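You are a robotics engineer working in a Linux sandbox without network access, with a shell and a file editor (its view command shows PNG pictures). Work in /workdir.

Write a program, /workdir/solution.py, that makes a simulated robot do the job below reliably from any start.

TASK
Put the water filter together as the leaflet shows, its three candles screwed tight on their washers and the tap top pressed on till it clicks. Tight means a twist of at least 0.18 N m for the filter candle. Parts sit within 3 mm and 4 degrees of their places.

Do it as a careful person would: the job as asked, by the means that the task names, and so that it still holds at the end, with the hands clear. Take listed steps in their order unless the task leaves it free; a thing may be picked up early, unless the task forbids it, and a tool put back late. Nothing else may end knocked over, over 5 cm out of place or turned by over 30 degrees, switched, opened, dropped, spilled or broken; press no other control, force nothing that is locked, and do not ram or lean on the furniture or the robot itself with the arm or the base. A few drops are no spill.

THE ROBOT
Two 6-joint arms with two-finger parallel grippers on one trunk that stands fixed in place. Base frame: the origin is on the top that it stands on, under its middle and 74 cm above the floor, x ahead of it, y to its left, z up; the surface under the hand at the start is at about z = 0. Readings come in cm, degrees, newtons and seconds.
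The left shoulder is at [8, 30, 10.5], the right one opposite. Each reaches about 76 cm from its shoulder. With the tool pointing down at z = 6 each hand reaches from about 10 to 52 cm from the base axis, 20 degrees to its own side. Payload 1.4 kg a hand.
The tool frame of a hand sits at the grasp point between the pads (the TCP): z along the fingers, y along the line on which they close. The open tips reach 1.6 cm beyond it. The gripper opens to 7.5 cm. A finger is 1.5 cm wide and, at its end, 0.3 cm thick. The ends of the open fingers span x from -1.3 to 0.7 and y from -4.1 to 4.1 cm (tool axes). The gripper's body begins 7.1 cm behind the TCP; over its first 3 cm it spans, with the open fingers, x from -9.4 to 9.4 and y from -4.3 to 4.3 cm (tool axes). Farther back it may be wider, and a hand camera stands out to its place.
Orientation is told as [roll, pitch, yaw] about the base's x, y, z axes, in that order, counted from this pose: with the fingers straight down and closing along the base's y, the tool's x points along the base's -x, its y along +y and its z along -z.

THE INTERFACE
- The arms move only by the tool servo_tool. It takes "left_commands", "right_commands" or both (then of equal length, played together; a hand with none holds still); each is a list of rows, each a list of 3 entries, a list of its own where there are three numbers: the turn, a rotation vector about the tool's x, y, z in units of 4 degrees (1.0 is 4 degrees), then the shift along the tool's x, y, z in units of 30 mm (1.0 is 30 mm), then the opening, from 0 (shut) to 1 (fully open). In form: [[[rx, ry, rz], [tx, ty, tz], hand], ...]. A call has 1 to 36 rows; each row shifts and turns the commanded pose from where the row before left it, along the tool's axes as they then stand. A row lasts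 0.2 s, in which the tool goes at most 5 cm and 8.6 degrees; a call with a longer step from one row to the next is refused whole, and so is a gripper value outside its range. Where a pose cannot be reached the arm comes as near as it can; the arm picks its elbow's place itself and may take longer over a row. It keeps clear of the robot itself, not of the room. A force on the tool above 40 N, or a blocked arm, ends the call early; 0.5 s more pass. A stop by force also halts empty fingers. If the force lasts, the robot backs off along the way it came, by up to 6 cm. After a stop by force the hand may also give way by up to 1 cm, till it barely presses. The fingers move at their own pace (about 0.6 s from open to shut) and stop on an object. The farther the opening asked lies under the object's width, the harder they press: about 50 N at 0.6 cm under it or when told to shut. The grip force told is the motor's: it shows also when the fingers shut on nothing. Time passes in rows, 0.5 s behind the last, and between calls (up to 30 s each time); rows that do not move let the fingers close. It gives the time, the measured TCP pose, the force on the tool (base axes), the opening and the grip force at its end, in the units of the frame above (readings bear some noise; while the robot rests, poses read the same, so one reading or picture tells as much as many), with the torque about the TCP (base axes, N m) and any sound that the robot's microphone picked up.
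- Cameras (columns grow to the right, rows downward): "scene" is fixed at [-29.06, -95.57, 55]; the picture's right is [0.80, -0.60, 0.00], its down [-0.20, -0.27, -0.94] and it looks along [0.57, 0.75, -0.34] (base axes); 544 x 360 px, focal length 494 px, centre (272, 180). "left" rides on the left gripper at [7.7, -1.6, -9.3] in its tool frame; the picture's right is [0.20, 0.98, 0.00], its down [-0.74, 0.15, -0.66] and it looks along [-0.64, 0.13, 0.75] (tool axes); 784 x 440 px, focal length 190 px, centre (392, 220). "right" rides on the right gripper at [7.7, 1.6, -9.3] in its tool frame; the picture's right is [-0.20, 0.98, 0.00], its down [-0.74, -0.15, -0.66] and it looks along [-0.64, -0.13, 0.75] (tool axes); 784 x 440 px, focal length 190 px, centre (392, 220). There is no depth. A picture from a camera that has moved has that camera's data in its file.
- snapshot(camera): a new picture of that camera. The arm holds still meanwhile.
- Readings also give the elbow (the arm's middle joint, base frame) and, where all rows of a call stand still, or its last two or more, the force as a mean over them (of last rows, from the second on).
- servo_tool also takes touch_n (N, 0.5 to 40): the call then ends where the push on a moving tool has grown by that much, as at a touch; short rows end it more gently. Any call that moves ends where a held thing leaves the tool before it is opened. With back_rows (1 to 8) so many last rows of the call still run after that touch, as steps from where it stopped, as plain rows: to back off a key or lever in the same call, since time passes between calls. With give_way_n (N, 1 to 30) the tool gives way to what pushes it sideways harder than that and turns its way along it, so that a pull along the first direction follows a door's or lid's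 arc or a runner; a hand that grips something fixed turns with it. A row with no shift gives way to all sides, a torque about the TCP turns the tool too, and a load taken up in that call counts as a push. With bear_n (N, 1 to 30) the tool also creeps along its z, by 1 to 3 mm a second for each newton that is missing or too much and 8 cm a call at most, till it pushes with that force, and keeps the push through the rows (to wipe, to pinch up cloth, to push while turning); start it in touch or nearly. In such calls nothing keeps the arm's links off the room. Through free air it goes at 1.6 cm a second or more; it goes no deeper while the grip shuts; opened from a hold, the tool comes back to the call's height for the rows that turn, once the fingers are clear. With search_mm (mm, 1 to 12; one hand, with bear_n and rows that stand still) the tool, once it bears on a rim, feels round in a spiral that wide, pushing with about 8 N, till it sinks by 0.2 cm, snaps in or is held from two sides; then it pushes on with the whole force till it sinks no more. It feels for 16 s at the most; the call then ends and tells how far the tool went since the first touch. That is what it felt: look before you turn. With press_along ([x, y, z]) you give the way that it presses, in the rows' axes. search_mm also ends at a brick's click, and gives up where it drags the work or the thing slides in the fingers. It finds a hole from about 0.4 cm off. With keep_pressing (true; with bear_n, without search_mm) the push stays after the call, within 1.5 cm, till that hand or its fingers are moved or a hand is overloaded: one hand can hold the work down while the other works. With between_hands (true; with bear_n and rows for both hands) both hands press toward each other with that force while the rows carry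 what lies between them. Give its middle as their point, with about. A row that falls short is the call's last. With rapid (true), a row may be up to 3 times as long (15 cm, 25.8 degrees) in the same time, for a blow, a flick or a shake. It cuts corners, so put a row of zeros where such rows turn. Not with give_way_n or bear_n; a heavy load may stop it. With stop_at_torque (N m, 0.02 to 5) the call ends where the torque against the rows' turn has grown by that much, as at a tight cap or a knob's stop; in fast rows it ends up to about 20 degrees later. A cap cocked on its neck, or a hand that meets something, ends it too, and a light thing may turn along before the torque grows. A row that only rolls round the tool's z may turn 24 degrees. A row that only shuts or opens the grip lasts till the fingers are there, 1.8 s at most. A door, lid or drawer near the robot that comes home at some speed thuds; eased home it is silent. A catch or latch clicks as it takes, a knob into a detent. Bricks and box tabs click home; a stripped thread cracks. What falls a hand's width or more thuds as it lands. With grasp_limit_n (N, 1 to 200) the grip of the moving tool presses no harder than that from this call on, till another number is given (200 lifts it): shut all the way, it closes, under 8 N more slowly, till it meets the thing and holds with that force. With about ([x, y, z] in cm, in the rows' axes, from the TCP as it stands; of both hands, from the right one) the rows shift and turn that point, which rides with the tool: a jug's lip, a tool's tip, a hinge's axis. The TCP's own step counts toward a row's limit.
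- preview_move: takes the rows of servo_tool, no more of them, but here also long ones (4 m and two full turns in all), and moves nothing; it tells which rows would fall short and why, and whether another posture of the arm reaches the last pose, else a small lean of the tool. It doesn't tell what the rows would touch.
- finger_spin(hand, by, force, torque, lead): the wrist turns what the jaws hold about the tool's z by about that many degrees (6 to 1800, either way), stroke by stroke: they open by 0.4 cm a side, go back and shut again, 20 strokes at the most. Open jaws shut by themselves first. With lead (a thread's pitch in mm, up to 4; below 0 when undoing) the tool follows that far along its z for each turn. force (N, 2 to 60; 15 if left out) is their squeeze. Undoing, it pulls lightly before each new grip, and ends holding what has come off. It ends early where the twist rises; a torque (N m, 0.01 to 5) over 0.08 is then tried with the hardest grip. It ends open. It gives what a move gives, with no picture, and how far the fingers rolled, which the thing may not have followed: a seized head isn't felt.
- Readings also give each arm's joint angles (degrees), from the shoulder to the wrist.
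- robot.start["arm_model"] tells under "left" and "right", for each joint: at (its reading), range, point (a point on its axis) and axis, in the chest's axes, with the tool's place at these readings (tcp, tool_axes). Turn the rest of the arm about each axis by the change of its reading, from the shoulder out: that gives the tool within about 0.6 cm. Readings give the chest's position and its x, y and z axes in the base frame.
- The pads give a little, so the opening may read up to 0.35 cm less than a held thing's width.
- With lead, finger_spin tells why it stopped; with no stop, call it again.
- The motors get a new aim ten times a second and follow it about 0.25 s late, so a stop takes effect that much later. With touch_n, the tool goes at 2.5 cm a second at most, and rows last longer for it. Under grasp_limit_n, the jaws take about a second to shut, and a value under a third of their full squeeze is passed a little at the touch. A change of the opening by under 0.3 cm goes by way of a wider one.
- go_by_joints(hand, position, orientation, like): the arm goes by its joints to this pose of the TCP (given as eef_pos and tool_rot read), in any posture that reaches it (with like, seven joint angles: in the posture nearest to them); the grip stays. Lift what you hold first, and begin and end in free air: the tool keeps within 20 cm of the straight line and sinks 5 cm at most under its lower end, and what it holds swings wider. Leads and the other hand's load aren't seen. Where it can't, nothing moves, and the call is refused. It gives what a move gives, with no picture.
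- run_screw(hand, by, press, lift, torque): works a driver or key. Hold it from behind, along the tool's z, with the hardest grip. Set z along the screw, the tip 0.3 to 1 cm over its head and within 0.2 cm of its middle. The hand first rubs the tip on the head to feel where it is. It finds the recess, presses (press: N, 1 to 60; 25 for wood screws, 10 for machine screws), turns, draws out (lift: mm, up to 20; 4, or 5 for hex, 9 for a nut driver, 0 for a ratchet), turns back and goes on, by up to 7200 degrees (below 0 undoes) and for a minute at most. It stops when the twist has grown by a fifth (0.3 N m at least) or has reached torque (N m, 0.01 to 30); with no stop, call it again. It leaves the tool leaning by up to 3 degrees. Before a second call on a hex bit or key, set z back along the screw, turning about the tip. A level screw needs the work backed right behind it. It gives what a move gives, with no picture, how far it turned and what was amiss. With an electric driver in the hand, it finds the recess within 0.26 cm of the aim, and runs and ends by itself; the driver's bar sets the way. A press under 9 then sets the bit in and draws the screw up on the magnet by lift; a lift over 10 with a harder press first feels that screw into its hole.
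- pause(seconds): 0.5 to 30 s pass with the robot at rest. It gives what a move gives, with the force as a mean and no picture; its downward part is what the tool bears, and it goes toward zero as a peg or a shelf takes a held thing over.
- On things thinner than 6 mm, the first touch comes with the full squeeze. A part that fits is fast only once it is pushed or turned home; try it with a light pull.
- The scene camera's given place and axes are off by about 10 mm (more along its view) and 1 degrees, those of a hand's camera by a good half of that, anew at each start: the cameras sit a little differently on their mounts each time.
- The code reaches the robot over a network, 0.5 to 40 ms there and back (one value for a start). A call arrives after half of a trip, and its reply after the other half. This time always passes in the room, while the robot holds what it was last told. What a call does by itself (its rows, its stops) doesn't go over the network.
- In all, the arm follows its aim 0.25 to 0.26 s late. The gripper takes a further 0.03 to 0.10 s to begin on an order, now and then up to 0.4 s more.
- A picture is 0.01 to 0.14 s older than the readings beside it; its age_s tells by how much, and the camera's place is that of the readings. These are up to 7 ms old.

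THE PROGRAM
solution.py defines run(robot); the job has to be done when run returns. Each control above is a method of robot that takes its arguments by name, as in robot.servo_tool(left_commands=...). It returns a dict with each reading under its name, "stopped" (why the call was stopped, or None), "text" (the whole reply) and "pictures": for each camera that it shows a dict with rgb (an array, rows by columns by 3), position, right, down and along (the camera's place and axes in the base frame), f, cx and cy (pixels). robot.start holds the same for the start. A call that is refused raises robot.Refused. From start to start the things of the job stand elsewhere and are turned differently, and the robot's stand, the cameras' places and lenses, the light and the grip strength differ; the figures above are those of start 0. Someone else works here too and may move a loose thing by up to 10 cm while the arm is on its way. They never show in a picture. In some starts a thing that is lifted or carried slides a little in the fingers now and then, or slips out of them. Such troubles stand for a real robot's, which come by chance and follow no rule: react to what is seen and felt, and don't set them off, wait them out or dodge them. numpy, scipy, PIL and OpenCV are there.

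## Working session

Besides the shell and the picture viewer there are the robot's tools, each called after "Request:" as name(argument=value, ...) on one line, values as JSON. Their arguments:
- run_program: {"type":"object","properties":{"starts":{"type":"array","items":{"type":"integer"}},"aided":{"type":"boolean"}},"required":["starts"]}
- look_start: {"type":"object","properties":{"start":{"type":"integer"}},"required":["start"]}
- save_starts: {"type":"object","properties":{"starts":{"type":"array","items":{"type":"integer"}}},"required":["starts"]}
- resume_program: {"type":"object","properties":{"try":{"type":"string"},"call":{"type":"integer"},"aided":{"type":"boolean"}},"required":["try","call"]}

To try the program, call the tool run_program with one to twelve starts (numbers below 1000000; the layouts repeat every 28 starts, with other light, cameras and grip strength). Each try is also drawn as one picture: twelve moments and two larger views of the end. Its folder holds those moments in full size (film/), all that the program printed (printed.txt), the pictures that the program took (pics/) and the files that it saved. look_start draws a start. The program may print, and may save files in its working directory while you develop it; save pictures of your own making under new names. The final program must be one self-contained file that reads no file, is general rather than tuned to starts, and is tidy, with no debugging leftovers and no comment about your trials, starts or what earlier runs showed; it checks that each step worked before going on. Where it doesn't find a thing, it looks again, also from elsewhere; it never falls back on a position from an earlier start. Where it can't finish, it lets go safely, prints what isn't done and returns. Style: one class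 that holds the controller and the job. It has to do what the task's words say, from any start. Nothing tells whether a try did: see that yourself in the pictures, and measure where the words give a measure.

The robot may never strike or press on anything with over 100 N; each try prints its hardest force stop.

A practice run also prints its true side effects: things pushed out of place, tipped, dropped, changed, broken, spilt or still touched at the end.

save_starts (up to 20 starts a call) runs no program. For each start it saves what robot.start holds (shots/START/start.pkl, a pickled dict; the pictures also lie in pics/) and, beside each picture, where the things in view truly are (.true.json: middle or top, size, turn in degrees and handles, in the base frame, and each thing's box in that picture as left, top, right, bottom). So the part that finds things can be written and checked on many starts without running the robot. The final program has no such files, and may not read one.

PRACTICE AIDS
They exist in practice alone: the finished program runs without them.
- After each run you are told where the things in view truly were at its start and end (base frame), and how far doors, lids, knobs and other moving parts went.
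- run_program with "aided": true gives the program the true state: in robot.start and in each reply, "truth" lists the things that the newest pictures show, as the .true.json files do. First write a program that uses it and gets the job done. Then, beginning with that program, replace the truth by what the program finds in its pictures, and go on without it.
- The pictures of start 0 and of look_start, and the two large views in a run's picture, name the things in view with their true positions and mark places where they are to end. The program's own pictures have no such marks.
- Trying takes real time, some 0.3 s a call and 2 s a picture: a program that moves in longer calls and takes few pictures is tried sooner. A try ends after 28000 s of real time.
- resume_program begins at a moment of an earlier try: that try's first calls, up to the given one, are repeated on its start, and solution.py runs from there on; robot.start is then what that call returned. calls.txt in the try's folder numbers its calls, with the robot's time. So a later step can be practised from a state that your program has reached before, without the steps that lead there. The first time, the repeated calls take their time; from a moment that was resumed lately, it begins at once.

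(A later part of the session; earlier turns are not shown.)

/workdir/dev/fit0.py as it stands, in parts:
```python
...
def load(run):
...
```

```bash
cd /workdir; cat > dev/sv.py <<'E'
import pickle,numpy as np,sys
np.set_printoptions(linewidth=200,suppress=True,precision=2)
L=pickle.load(open(f'runs/007_start{sys.argv[1]}/servo.pkl','rb'));pq=L[0][1];pm=L[0][2]
for tag,qc,qm,ja,F,T,t,C,M in L:
    print(f'{tag:5s}',(qc-pq)[0].round(1),'err',qm-qc,'mv',qm-pm,'dp',(M-C)[:3,3],F,T);pq=qc;pm=qm
E
python3 dev/sv.py 0
```

```text
up    0.0 err [-0.06  0.02  0.39 -0.31 -0.02 -0.16] mv [0. 0. 0. 0. 0. 0.] dp [ 0.    0.04 -0.18] [1.2, -0.4, 0.9] [-0.02, 0.02, 0.01]
up    0.0 err [ 0.03  0.39  0.52 -0.21  0.03  0.19] mv [  0.09 -22.98   1.32  -4.74   0.05   0.34] dp [ 0.12 -0.02 -0.44] [1.2, 0.8, 0.0] [-0.01, 0.04, 0.03]
go    28.7 err [ 0.17  0.07  0.6  -0.46 -0.03 -0.01] mv [ 28.88   7.24  -1.42 -16.26   2.58   2.44] dp [ 0.02 -0.15 -0.31] [0.0, 0.3, -1.4] [0.02, 0.02, -0.03]
step  0.1 err [ 0.13  0.13  0.27 -0.4  -0.11  0.12] mv [ 0.06  0.17 -0.42  0.26  0.12  0.33] dp [ 0.06 -0.18 -0.16] [-0.3, 0.6, 0.3] [0.01, -0.01, 0.02]
step  0.1 err [ 0.01  0.03  0.35 -0.58 -0.32 -0.1 ] mv [-0.02 -0.   -0.03  0.02 -0.01 -0.01] dp [ 0.09 -0.16 -0.11] [-0.4, 0.1, 0.5] [0.02, 0.0, -0.03]
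step  0.1 err [-0.04  0.26 -0.12 -0.23 -0.26 -0.11] mv [ 0.04  0.33 -0.57  0.55  0.25  0.19] dp [ 0.14 -0.12 -0.04] [1.1, 0.2, 1.2] [0.02, -0.02, -0.02]
step  0.1 err [-0.17  0.26 -0.13 -0.31 -0.42 -0.25] mv [-0.03  0.1  -0.11  0.11  0.05  0.06] dp [ 0.19 -0.09 -0.01] [0.1, 0.6, 0.5] [-0.03, 0.01, -0.02]
step  0.1 err [-0.17  0.13 -0.06 -0.13 -0.22 -0.21] mv [ 0.11 -0.03 -0.03  0.38  0.4   0.24] dp [ 0.11  0.01 -0.02] [0.2, 0.4, 1.1] [-0.03, -0.02, -0.01]
step  0.1 err [-0.27  0.13 -0.09 -0.19 -0.43 -0.41] mv [-0.    0.09 -0.13  0.14 -0.01  0.  ] dp [0.15 0.02 0.02] [0.0, -0.4, 0.3] [-0.01, -0.01, 0.01]
step  0.1 err [-0.17  0.07 -0.04  0.05 -0.21 -0.22] mv [ 0.2   0.04 -0.06  0.45  0.42  0.39] dp [ 0.04  0.06 -0.03] [-0.8, 0.2, -0.2] [0.0, -0.01, -0.03]
step  0.1 err [-0.27 -0.03  0.06 -0.15 -0.41 -0.42] mv [0. 0. 0. 0. 0. 0.] dp [0.07 0.07 0.02] [-0.4, -0.1, -0.8] [0.02, 0.01, -0.04]
step  -0.1 err [-0.11  0.05 -0.03  0.05 -0.27 -0.18] mv [ 0.06 -0.01  0.01 -0.   -0.06  0.04] dp [ 0.01  0.01 -0.03] [-0.6, -0.9, -0.1] [-0.01, 0.02, 0.01]
step  -0.1 err [-0.11  0.4  -0.63  0.4  -0.06  0.01] mv [-0.1   0.25 -0.5   0.15  0.01 -0.  ] dp [0.1  0.01 0.05] [1.1, -0.3, 1.7] [0.04, 0.01, 0.02]
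step  -0.1 err [-0.11  0.23 -0.08 -0.19 -0.07  0.04] mv [-0.1  -0.28  0.65 -0.79 -0.21 -0.17] dp [ 0.15 -0.03 -0.05] [1.2, -0.8, 2.0] [0.01, 0.0, 0.02]
step  -0.1 err [ 0.06  0.4  -0.21  0.07  0.1   0.23] mv [ 0.07  0.07 -0.03  0.06 -0.03 -0.02] dp [ 0.1  -0.09 -0.13] [0.0, 0.5, 0.1] [-0.01, 0.04, 0.01]
step  -0.1 err [-0.02  0.5  -0.28  0.23  0.17  0.3 ] mv [-0.18 -0.    0.03 -0.03 -0.12 -0.13] dp [ 0.12 -0.02 -0.19] [0.3, -0.1, 0.4] [0.0, 0.0, 0.05]
step  -0.1 err [ 0.04  0.23 -0.1   0.2   0.08  0.16] mv [-0.04 -0.37  0.28 -0.23 -0.29 -0.34] dp [ 0.   -0.02 -0.13] [1.0, -0.3, 0.5] [0.04, 0.02, 0.01]
step  -0.1 err [ 0.07  0.35 -0.28  0.45  0.24  0.31] mv [-0.07  0.03 -0.08  0.05 -0.05 -0.05] dp [-0.01  0.   -0.15] [-0.4, -0.2, -1.2] [0.02, 0.01, 0.01]
step  -0.1 err [ 0.06  0.37 -0.4   0.53  0.06  0.21] mv [-0.11 -0.09 -0.02 -0.12 -0.37 -0.3 ] dp [-0.03 -0.03 -0.11] [0.4, -1.6, 0.0] [-0.01, -0.02, -0.01]
step  -0.1 err [-0.13  0.55 -0.99  0.72 -0.34 -0.03] mv [-0.29  0.08 -0.49 -0.02 -0.6  -0.44] dp [ 0.06 -0.04  0.1 ] [1.8, -0.4, 1.4] [0.02, 0.04, 0.02]
step  -0.1 err [-0.08  0.44 -0.71  0.45 -0.12  0.26] mv [-0.05 -0.21  0.37 -0.46  0.02  0.09] dp [ 0.08 -0.04  0.07] [1.5, -0.6, 0.8] [0.04, 0.02, 0.02]
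step  -0.1 err [ 0.07  0.59 -0.52  0.41  0.14  0.43] mv [ 0.05  0.05  0.29 -0.24  0.06 -0.03] dp [ 0.08 -0.09 -0.14] [1.2, -0.4, 1.3] [0.0, 0.02, 0.0]
step  -0.1 err [ 0.16  0.4  -0.44  0.52  0.35  0.13] mv [-0.01 -0.28  0.18 -0.1   0.   -0.51] dp [ 0.   -0.02 -0.1 ] [-0.2, 0.0, -0.2] [0.01, 0.02, -0.01]
step  -0.1 err [ 0.24  0.33 -0.26  0.29  0.16  0.02] mv [-0.02 -0.18  0.29 -0.43 -0.39 -0.31] dp [-0.02 -0.12 -0.12] [1.3, -0.6, 1.5] [0.03, 0.0, -0.04]
step  -0.1 err [ 0.07  0.42 -0.3   0.35  0.21  0.17] mv [-0.27 -0.01  0.05 -0.14 -0.15 -0.05] dp [ 0.05 -0.02 -0.16] [0.1, -0.6, 0.4] [0.03, 0.01, 0.01]
step  0.3 err [-0.06 -0.03  0.05 -0.05 -0.06 -0.1 ] mv [ 0.17 -0.15  0.06  0.2   0.33  0.33] dp [ 0.01  0.03 -0.  ] [-0.3, 0.8, -1.2] [0.02, -0.04, 0.01]
step  0.3 err [-0.07 -0.09  0.03 -0.15 -0.15 -0.27] mv [ 0.29  0.25 -0.32  0.49  0.51  0.43] dp [0.03 0.01 0.07] [-0.1, 0.3, 0.4] [-0.03, -0.03, -0.05]
step  0.3 err [-0.03 -0.31  0.37 -0.53 -0.07 -0.26] mv [0.34 0.07 0.04 0.22 0.68 0.61] dp [ 0.04 -0.    0.09] [-0.3, -0.1, -0.7] [0.0, 0.0, -0.01]
step  0.3 err [-0.21  0.24 -0.39  0.   -0.25 -0.22] mv [ 0.12  0.85 -1.06  1.13  0.42  0.64] dp [0.16 0.01 0.09] [0.6, 1.0, 1.0] [0.03, 0.01, -0.04]
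step  0.3 err [-0.1   0.24 -0.38  0.06 -0.07 -0.12] mv [ 0.41  0.3  -0.29  0.65  0.78  0.7 ] dp [ 0.13 -0.    0.07] [-0.9, 0.7, -1.0] [0.02, 0.02, 0.02]
step  -0.3 err [-0.01  0.47 -0.61  0.23  0.08  0.15] mv [-0.21 -0.07  0.07 -0.43 -0.45 -0.32] dp [ 0.15 -0.06  0.04] [-0.5, -0.6, 0.6] [0.02, -0.02, 0.0]
step  -0.3 err [-0.    0.61 -0.68  0.51  0.11  0.24] mv [-0.29 -0.15  0.23 -0.32 -0.57 -0.52] dp [ 0.11 -0.04 -0.08] [0.4, -0.4, 0.1] [-0.05, 0.0, 0.02]
step  -0.3 err [ 0.09  0.2  -0.09  0.1   0.04  0.36] mv [-0.2  -0.72  0.89 -1.01 -0.68 -0.48] dp [ 0.   -0.09 -0.09] [0.6, -0.9, -0.1] [-0.02, 0.03, 0.03]
step  -0.3 err [ 0.33  0.57 -0.63  0.55  0.27  0.26] mv [-0.07  0.07 -0.24 -0.15 -0.37 -0.7 ] dp [-0.01 -0.18 -0.09] [1.8, -0.8, 2.0] [-0.02, 0.0, 0.01]
step  -0.3 err [ 0.26  0.63 -0.66  0.39  0.37  0.51] mv [-0.36 -0.24  0.27 -0.75 -0.5  -0.35] dp [ 0.09 -0.17 -0.08] [0.4, -0.1, 0.3] [-0.02, 0.03, 0.04]
step  1.0 err [ 0.04 -0.11 -0.05 -0.09  0.03 -0.1 ] mv [ 0.78  0.26 -0.39  1.52  1.67  1.39] dp [ 0.   -0.01  0.13] [0.8, -0.9, 0.2] [0.0, -0.01, 0.0]
step  1.0 err [ 0.15 -0.11 -0.02 -0.03  0.28 -0.06] mv [ 1.11  1.   -0.96  2.06  2.25  2.05] dp [-0.03 -0.    0.09] [1.0, -0.4, 1.4] [-0.02, 0.04, 0.0]
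step  -1.0 err [ 0.33  0.26 -0.23  0.35  0.37  0.21] mv [-0.82 -0.63  0.78 -1.63 -1.91 -1.73] dp [-0.07 -0.11 -0.09] [-0.1, -1.1, 1.1] [0.05, 0.02, 0.01]
step  -1.0 err [ 0.22  0.27 -0.32  0.23  0.49  0.13] mv [-1.11 -0.99  0.91 -2.12 -1.88 -2.09] dp [ 0.04 -0.04 -0.02] [0.3, -0.5, 0.9] [0.0, 0.01, 0.02]
n1    4.0 err [-0.27 -0.21 -0.09 -0.01 -0.26 -0.24] mv [ 3.5   3.52 -3.76  3.77  3.26  3.63] dp [0.03 0.14 0.19] [-0.4, -0.4, -0.3] [-0.01, 0.03, 0.0]
n1    -4.0 err [-0.01  0.53 -0.6   0.63  0.09  0.25] mv [-3.74 -3.26  3.48 -3.36 -3.65 -3.51] dp [ 0.04 -0.   -0.11] [0.1, -0.3, 0.3] [0.01, 0.01, 0.03]
n2    4.0 err [ 0.07 -0.43  0.77 -0.6   0.2  -0.06] mv [ 4.08  3.04 -2.63  2.77  4.11  3.69] dp [-0.02  0.04 -0.06] [0.4, 0.3, 0.3] [-0.02, 0.02, -0.01]
n2    -4.0 err [ 0.32  0.05  0.19 -0.08  0.31  0.54] mv [-3.75 -3.52  3.42 -3.48 -3.89 -3.4 ] dp [-0.06 -0.15 -0.14] [1.0, -0.2, 1.0] [0.02, 0.01, 0.03]
n4    4.0 err [-0.02 -0.25  0.24 -0.18 -0.   -0.26] mv [ 3.66  3.7  -3.95  3.91  3.69  3.2 ] dp [-0.02  0.06  0.05] [1.2, 1.3, 0.4] [-0.01, 0.0, -0.02]
n4    -4.0 err [-0.04  0.29 -0.06  0.33 -0.03  0.23] mv [-4.02 -3.46  3.7  -3.5  -4.03 -3.5 ] dp [-0.01  0.01 -0.23] [1.7, -1.6, 1.3] [0.02, -0.01, -0.01]
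n8    4.0 err [ 0.21  0.03 -0.13 -0.07  0.05 -0.09] mv [ 4.25  3.74 -4.07  3.6   4.08  3.67] dp [-0.01 -0.13  0.08] [-0.3, -0.6, -1.2] [0.0, -0.03, -0.02]
n8    -4.0 err [ 0.19  0.13 -0.26  0.49  0.1   0.25] mv [-4.02 -3.89  3.87 -3.44 -3.96 -3.66] dp [-0.13 -0.06 -0.04] [0.8, -0.3, 0.4] [0.0, -0.01, 0.0]
n16   4.0 err [ 0.   -0.48  0.78 -0.57  0.06 -0.11] mv [ 3.81  3.38 -2.96  2.94  3.96  3.65] dp [-0.04  0.06 -0.04] [-2.4, 1.5, -1.0] [-0.06, 0.02, 0.01]
n16   -4.0 err [ 0.04  0.55 -0.76  0.76  0.1   0.36] mv [-3.96 -2.96  2.47 -2.67 -3.96 -3.53] dp [ 0.01 -0.03 -0.06] [0.2, -0.6, 0.0] [0.01, -0.02, -0.02]
go    -6.3 err [-0.74  0.22 -0.52  0.3  -0.17 -1.01] mv [ -7.11 -15.71  31.79  14.5   -1.24  -1.07] dp [0.18 0.26 0.16] [1.6, -1.2, 0.8] [0.0, -0.03, 0.03]
step  0.1 err [-0.65 -0.02 -0.05 -0.02 -0.09 -0.53] mv [ 0.2  -0.14  0.37 -0.12  0.28  0.67] dp [0.12 0.23 0.03] [-0.1, 0.2, 0.0] [0.0, -0.04, 0.02]
step  0.1 err [-0.59  0.04 -0.09  0.25 -0.29 -0.67] mv [ 0.16  0.17 -0.13  0.47  0.    0.06] dp [0.   0.2  0.02] [-1.1, 0.7, -0.8] [0.0, 0.03, 0.0]
step  0.1 err [-0.46 -0.1   0.05  0.06 -0.43 -0.66] mv [ 0.22 -0.04  0.03  0.02  0.06  0.22] dp [-0.01  0.11  0.01] [-0.5, 0.6, -0.5] [0.02, 0.0, -0.01]
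step  0.1 err [-0.39 -0.09  0.1   0.02 -0.08 -0.2 ] mv [ 0.17  0.11 -0.04  0.16  0.56  0.65] dp [ 0.    0.15 -0.02] [0.0, -0.3, 1.2] [0.02, 0.0, 0.03]
step  0.1 err [-0.14 -0.22  0.22 -0.17 -0.21 -0.15] mv [ 0.36 -0.02  0.02  0.01  0.06  0.25] dp [-0.02  0.01 -0.02] [0.0, 0.5, -0.6] [0.03, -0.01, -0.02]
step  0.1 err [-0.32 -0.01  0.14  0.   -0.48 -0.53] mv [-0.09  0.31 -0.18  0.37 -0.07 -0.18] dp [-0.04  0.04 -0.06] [0.0, 0.7, -1.4] [0.01, 0.02, -0.01]
step  0.1 err [-0.14 -0.06  0.23 -0.19 -0.09  0.03] mv [ 0.29  0.04 -0.01  0.    0.59  0.77] dp [ 0.    0.02 -0.08] [-0.1, 0.7, -0.7] [-0.02, 0.0, 0.0]
step  0.1 err [-0.5   0.16 -0.13  0.14 -0.35 -0.32] mv [-0.26  0.32 -0.46  0.53 -0.06 -0.15] dp [0.04 0.1  0.  ] [-1.7, 0.4, -0.2] [-0.01, -0.04, 0.0]
step  -0.1 err [-0.38 -0.09 -0.13  0.17 -0.23 -0.1 ] mv [ 0.02 -0.34  0.11 -0.17 -0.07  0.02] dp [-0.01  0.09  0.08] [-0.2, -0.2, 1.0] [-0.01, 0.0, -0.02]
step  -0.1 err [-0.03  0.05 -0.25  0.37  0.03  0.33] mv [ 0.24  0.04 -0.03 -0.    0.06  0.23] dp [-0.06  0.02  0.09] [-0.4, -0.1, -0.3] [0.0, -0.01, -0.03]
step  -0.1 err [-0.01  0.01 -0.03  0.07  0.13  0.07] mv [-0.07 -0.14  0.33 -0.5  -0.1  -0.46] dp [-0.    0.04  0.01] [0.7, -0.7, 0.5] [0.0, 0.03, 0.01]
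step  -0.1 err [ 0.09  0.11 -0.1   0.25  0.33  0.27] mv [ 0.   -0.    0.03 -0.02  0.    0.  ] dp [-0.04  0.06  0.  ] [0.8, 0.0, -0.1] [0.0, -0.03, 0.0]
step  -0.1 err [-0.22  0.27 -0.3   0.25 -0.23 -0.23] mv [-0.41  0.06 -0.1  -0.2  -0.76 -0.69] dp [0.04 0.02 0.04] [-0.5, -0.2, -0.2] [-0.02, 0.0, 0.0]
step  -0.1 err [-0.04  0.37 -0.41  0.45  0.09  0.05] mv [ 0.08  0.   -0.    0.    0.12  0.07] dp [0.   0.04 0.05] [0.9, -0.5, 0.5] [0.06, -0.04, 0.0]
step  -0.1 err [-0.03  0.4  -0.43  0.35  0.18  0.17] mv [-0.08 -0.08  0.08 -0.3  -0.11 -0.08] dp [0.06 0.03 0.05] [-0.1, -0.2, 1.1] [-0.01, -0.01, -0.04]
step  -0.1 err [0.19 0.07 0.07 0.07 0.34 0.19] mv [ 0.12 -0.43  0.6  -0.48 -0.04 -0.18] dp [-0.04  0.03 -0.06] [0.8, 0.5, 0.4] [-0.03, 0.03, 0.01]
step  -0.1 err [ 0.25  0.2  -0.05  0.26  0.53  0.34] mv [-0.04  0.03 -0.02 -0.01 -0.01 -0.04] dp [-0.06  0.06 -0.05] [-0.1, 0.8, 0.1] [0.02, 0.0, 0.02]
step  -0.1 err [0.36 0.05 0.04 0.11 0.32 0.46] mv [ 0.01 -0.25  0.19 -0.35 -0.41 -0.09] dp [-0.08 -0.05 -0.04] [-0.1, 0.2, 1.4] [-0.01, -0.02, 0.02]
step  -0.1 err [ 0.4   0.17 -0.1   0.32  0.41  0.6 ] mv [-0.06  0.03 -0.04  0.01 -0.12 -0.06] dp [-0.11 -0.04 -0.02] [-0.2, 0.3, -0.5] [0.06, 0.02, 0.02]
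step  -0.1 err [ 0.35  0.3  -0.22  0.21  0.52  0.46] mv [-0.14  0.03 -0.02 -0.31 -0.08 -0.33] dp [ 0.01 -0.02 -0.01] [-1.2, -0.6, -0.6] [0.0, 0.02, 0.01]
step  -0.1 err [ 0.2   0.17 -0.24  0.25  0.19  0.51] mv [-0.26 -0.23  0.08 -0.16 -0.54 -0.15] dp [-0.03 -0.05  0.04] [-0.6, -0.3, -0.2] [0.04, -0.03, 0.02]
step  -0.1 err [ 0.28  0.27 -0.31  0.13  0.28  0.3 ] mv [-0.02 -0.    0.03 -0.32 -0.11 -0.41] dp [ 0.05 -0.07  0.05] [-0.3, 0.3, -0.6] [-0.02, 0.02, 0.03]
step  0.3 err [ 0.03  0.03  0.03 -0.28 -0.13  0.05] mv [0.06 0.07 0.04 0.19 0.19 0.34] dp [ 0.08 -0.09 -0.01] [-0.2, 0.2, -0.4] [0.02, 0.0, -0.06]
step  0.3 err [ 0.16 -0.02  0.32 -0.4   0.15  0.16] mv [ 0.43  0.25 -0.01  0.48  0.88  0.71] dp [ 0.04 -0.05 -0.13] [0.0, 0.0, 0.8] [0.02, 0.0, 0.02]
step  0.3 err [-0.12  0.08  0.19 -0.56 -0.36 -0.04] mv [ 0.01  0.4  -0.43  0.44  0.09  0.4 ] dp [ 0.15 -0.12 -0.1 ] [0.6, 0.3, -0.3] [0.02, 0.03, 0.0]
step  0.3 err [ 0.17  0.05  0.12 -0.1   0.19  0.14] mv [ 0.59  0.27 -0.37  1.06  1.15  0.78] dp [-0.   -0.02 -0.07] [-0.4, 0.3, 0.2] [0.01, 0.01, -0.02]
step  0.3 err [-0.17 -0.02  0.11 -0.11 -0.36 -0.11] mv [-0.04  0.23 -0.31  0.59  0.06  0.36] dp [-0.01 -0.03 -0.05] [0.4, 1.0, -1.2] [-0.01, 0.0, 0.0]
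step  -0.3 err [ 0.03  0.25 -0.16 -0.03  0.03 -0.1 ] mv [-0.1  -0.03  0.02 -0.52 -0.21 -0.59] dp [ 0.09 -0.03 -0.01] [0.4, -0.7, 0.1] [-0.01, -0.03, 0.02]
step  -0.3 err [-0.03  0.45 -0.38  0.17  0.01  0.34] mv [-0.36 -0.11  0.08 -0.4  -0.62 -0.16] dp [ 0.1  -0.05  0.02] [-1.2, -0.4, -0.9] [0.04, -0.01, 0.02]
step  -0.3 err [ 0.23  0.38 -0.42  0.45  0.35  0.23] mv [-0.03 -0.37  0.27 -0.32 -0.27 -0.72] dp [-0.01  0.    0.05] [-0.3, -1.2, 1.2] [0.03, 0.0, -0.01]
step  -0.3 err [ 0.3   0.07 -0.02  0.24  0.26  0.4 ] mv [-0.23 -0.61  0.7  -0.81 -0.69 -0.42] dp [-0.11 -0.03 -0.02] [-0.5, -0.2, 1.6] [0.0, 0.01, 0.06]
step  -0.3 err [ 0.59  0.01 -0.06  0.14  0.56  0.6 ] mv [-0.01 -0.37  0.26 -0.7  -0.29 -0.4 ] dp [-0.08 -0.08  0.02] [0.9, 0.7, -0.5] [-0.05, 0.02, -0.01]
step  1.0 err [-0.01  0.08 -0.05  0.11  0.02 -0.22] mv [ 0.4   1.07 -0.99  1.97  1.45  1.18] dp [-0.01  0.03 -0.01] [-0.4, 0.8, -0.4] [-0.01, -0.01, -0.01]
step  1.0 err [ 0.11  0.15 -0.06  0.02 -0.07  0.07] mv [ 1.12  1.07 -1.01  1.92  1.91  2.29] dp [ 0.   -0.07 -0.02] [1.2, 0.8, 0.3] [-0.02, -0.01, -0.03]
step  -1.0 err [ 0.39  0.23 -0.35  0.37  0.31  0.17] mv [-0.72 -0.92  0.72 -1.65 -1.62 -1.9 ] dp [-0.04 -0.06  0.07] [0.7, -0.1, 1.1] [-0.01, 0.03, -0.04]
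step  -1.0 err [ 0.39  0.44 -0.7   0.55  0.28  0.31] mv [-1.   -0.79  0.64 -1.82 -2.03 -1.86] dp [ 0.01 -0.1   0.16] [-0.6, -0.5, -0.7] [0.05, 0.02, 0.04]
n1    4.0 err [ 0.08 -0.08  0.06 -0.07 -0.08 -0.06] mv [ 3.69  3.48 -3.23  3.38  3.64  3.62] dp [-0.02 -0.05  0.  ] [-1.2, 0.9, -1.7] [0.02, -0.03, -0.03]
n1    -4.0 err [ 0.21  0.21 -0.25  0.32  0.36  0.24] mv [-3.87 -3.7   3.69 -3.61 -3.56 -3.7 ] dp [-0.03  0.02  0.03] [-0.2, -0.4, -0.6] [0.01, 0.0, 0.05]
n2    4.0 err [ 0.05 -0.25  0.37 -0.14 -0.32 -0.19] mv [ 3.84  3.53 -3.38  3.55  3.33  3.57] dp [-0.13 -0.05 -0.08] [2.0, 0.8, -0.5] [-0.01, -0.01, 0.01]
n2    -4.0 err [ 0.05  0.23 -0.26  0.31  0.17  0.27] mv [-4.   -3.52  3.37 -3.56 -3.52 -3.54] dp [-0.02  0.02  0.03] [1.2, -1.0, 0.2] [0.04, 0.0, 0.03]
n4    4.0 err [-0.12 -0.55  0.52 -0.27 -0.19 -0.16] mv [ 3.84  3.22 -3.22  3.42  3.65  3.57] dp [-0.11  0.05 -0.04] [-0.9, 0.2, -0.4] [0.0, 0.01, -0.02]
n4    -4.0 err [-0.07  0.2  -0.22  0.21  0.08 -0.03] mv [-3.95 -3.25  3.26 -3.51 -3.73 -3.87] dp [0.02 0.05 0.03] [1.0, -0.6, 1.0] [0.0, 0.0, 0.01]
n8    4.0 err [-0.21 -0.49  0.54 -0.26 -0.14 -0.34] mv [ 3.86  3.32 -3.24  3.53  3.78  3.69] dp [-0.09  0.11 -0.07] [0.7, 0.5, -0.2] [-0.04, -0.01, -0.01]
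n8    -4.0 err [ 0.18  0.03 -0.03  0.29  0.49  0.02] mv [-3.61 -3.48  3.43 -3.45 -3.37 -3.63] dp [-0.08  0.11 -0.01] [-1.3, 0.0, -0.4] [0.01, 0.04, 0.01]
n16   4.0 err [-0.01 -0.48  0.46 -0.17 -0.03  0.14] mv [ 3.8   3.49 -3.51  3.55  3.48  4.12] dp [-0.13  0.04 -0.04] [0.1, -0.2, -0.8] [0.02, -0.01, -0.04]
n16   -4.0 err [ 0.21  0.12 -0.01  0.07  0.13  0.14] mv [-3.78 -3.4   3.53 -3.76 -3.84 -4.  ] dp [-0.04 -0.04 -0.04] [-0.7, 1.1, -1.8] [-0.02, -0.02, 0.01]
```

```bash
cd /workdir; cat > dev/sv.py <<'E'
import pickle,numpy as np,sys
from k import *
np.set_printoptions(linewidth=200,suppress=True,precision=2)
for s in (0,30,59):
    L=pickle.load(open(f'runs/007_start{s}/servo.pkl','rb'))
    QC=np.array([l[1] for l in L]);QM=np.array([l[2] for l in L]);JA=np.array([l[3] for l in L])[:,[0,1,3,4,5,6]]
    print(s,'ik-ja',(QM-JA).mean(0),(QM-JA).std(0))
    E=QM-QC;S=np.sign(np.diff(QC,axis=0,prepend=QC[:1]));dp=np.array([(l[8]-l[7])[:3,3] for l in L])
    for a,b in ((3,49),(50,96)):
        print(' mean',E[a:b].mean(0),'dir',(E[a:b]*S[a:b]).mean(0),'sd',E[a:b].std(0),'dp',dp[a:b].mean(0),dp[a:b].std(0))
    if s==0:
        for i in range(3,25): print(JA[i],QC[i],L[i][6])
E
python3 dev/sv.py
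```

```text
0 ik-ja [-0.    0.01 -0.02  0.02 -0.   -0.  ] [0.04 0.05 0.06 0.06 0.05 0.05]
 mean [ 0.02  0.2  -0.19  0.1   0.01  0.04] dir [-0.07 -0.22 -0.25 -0.29 -0.12 -0.2 ] sd [0.16 0.28 0.37 0.35 0.23 0.24] dp [ 0.04 -0.04 -0.04] [0.07 0.07 0.09]
 mean [ 0.01  0.07 -0.05  0.09  0.06  0.05] dir [-0.15 -0.15 -0.18 -0.18 -0.2  -0.21] sd [0.27 0.22 0.26 0.24 0.28 0.31] dp [-0.01  0.01 -0.  ] [0.06 0.08 0.05]
[29.   0.2 77.6 57.4 92.8  3. ] [28.84  0.13 77.25 57.88 92.84  2.84] 4.8
[29.   0.2 77.6 57.4 92.8  3. ] [28.94  0.23 77.15 58.08 93.04  3.04] 5.5
[29.   0.6 76.9 58.1 93.1  3.2] [29.04  0.33 77.05 58.28 93.24  3.24] 6.2
[29.   0.6 76.9 58.1 93.   3.2] [29.14  0.43 76.95 58.48 93.44  3.44] 7.0
[29.   0.7 76.7 58.6 93.4  3.4] [29.24  0.53 76.85 58.68 93.64  3.64] 7.7
[29.   0.7 76.7 58.6 93.4  3.4] [29.34  0.63 76.75 58.88 93.84  3.84] 8.4
[29.3  0.8 76.7 59.1 93.8  3.8] [29.44  0.73 76.65 59.08 94.04  4.04] 9.1
[29.3  0.8 76.7 59.1 93.8  3.8] [29.54  0.83 76.55 59.28 94.24  4.24] 9.8
[29.4  0.8 76.7 59.1 93.9  3.9] [29.44  0.73 76.65 59.08 94.04  4.04] 10.5
[29.3  0.9 76.3 59.2 93.8  3.9] [29.34  0.63 76.75 58.88 93.84  3.84] 11.2
[29.1  0.8 76.7 58.5 93.5  3.7] [29.24  0.53 76.85 58.68 93.64  3.64] 12.0
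[29.2  0.8 76.8 58.5 93.6  3.7] [29.14  0.43 76.95 58.48 93.44  3.44] 12.7
[29.   0.8 76.8 58.5 93.5  3.5] [29.04  0.33 77.05 58.28 93.24  3.24] 13.4
[28.9  0.5 77.  58.4 93.1  3.2] [28.94  0.23 77.15 58.08 93.04  3.04] 14.1
[28.9  0.5 76.9 58.4 93.1  3.2] [28.84  0.13 77.25 57.88 92.84  2.84] 14.8
[28.8  0.4 77.  58.2 92.7  2.9] [28.74  0.03 77.35 57.68 92.64  2.64] 15.6
[28.5  0.5 76.5 58.2 92.2  2.5] [28.64 -0.07 77.45 57.48 92.44  2.44] 16.3
[28.5  0.3 76.8 57.8 92.1  2.5] [28.54 -0.17 77.55 57.28 92.24  2.24] 17.0
[28.5  0.3 77.1 57.6 92.2  2.5] [28.44 -0.27 77.65 57.08 92.04  2.04] 17.7
[28.5  0.  77.4 57.3 92.2  2. ] [28.34 -0.37 77.75 56.88 91.84  1.84] 18.4
[28.5 -0.2 77.7 56.9 91.8  1.7] [28.24 -0.47 77.85 56.68 91.64  1.64] 19.2
[28.2 -0.2 77.7 56.8 91.6  1.6] [28.14 -0.57 77.95 56.48 91.44  1.44] 20.0
30 ik-ja [-0.    0.   -0.    0.01 -0.01 -0.  ] [0.04 0.04 0.05 0.05 0.06 0.04]
 mean [ 0.05  0.1  -0.14  0.18  0.    0.03] dir [-0.12 -0.18 -0.11 -0.2  -0.16 -0.16] sd [0.21 0.25 0.32 0.3  0.28 0.25] dp [-0.02 -0.02 -0.01] [0.05 0.09 0.12]
 mean [ 0.07 -0.01  0.13 -0.08  0.05  0.04] dir [-0.1  -0.15 -0.12 -0.14 -0.17 -0.14] sd [0.2  0.22 0.2  0.24 0.24 0.23] dp [-0.02 -0.01 -0.06] [0.06 0.05 0.05]
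59 ik-ja [ 0.01  0.01 -0.02  0.02  0.   -0.  ] [0.04 0.05 0.05 0.05 0.05 0.04]
 mean [-0.05  0.02 -0.04  0.08 -0.05  0.01] dir [-0.12 -0.12 -0.04 -0.17 -0.13 -0.14] sd [0.22 0.21 0.22 0.25 0.24 0.22] dp [-0.    0.02 -0.01] [0.07 0.08 0.11]
 mean [ 0.07  0.02  0.04 -0.03  0.    0.04] dir [-0.14 -0.12 -0.12 -0.16 -0.14 -0.13] sd [0.23 0.19 0.2  0.24 0.24 0.23] dp [-0.01 -0.03 -0.03] [0.04 0.06 0.05]
```

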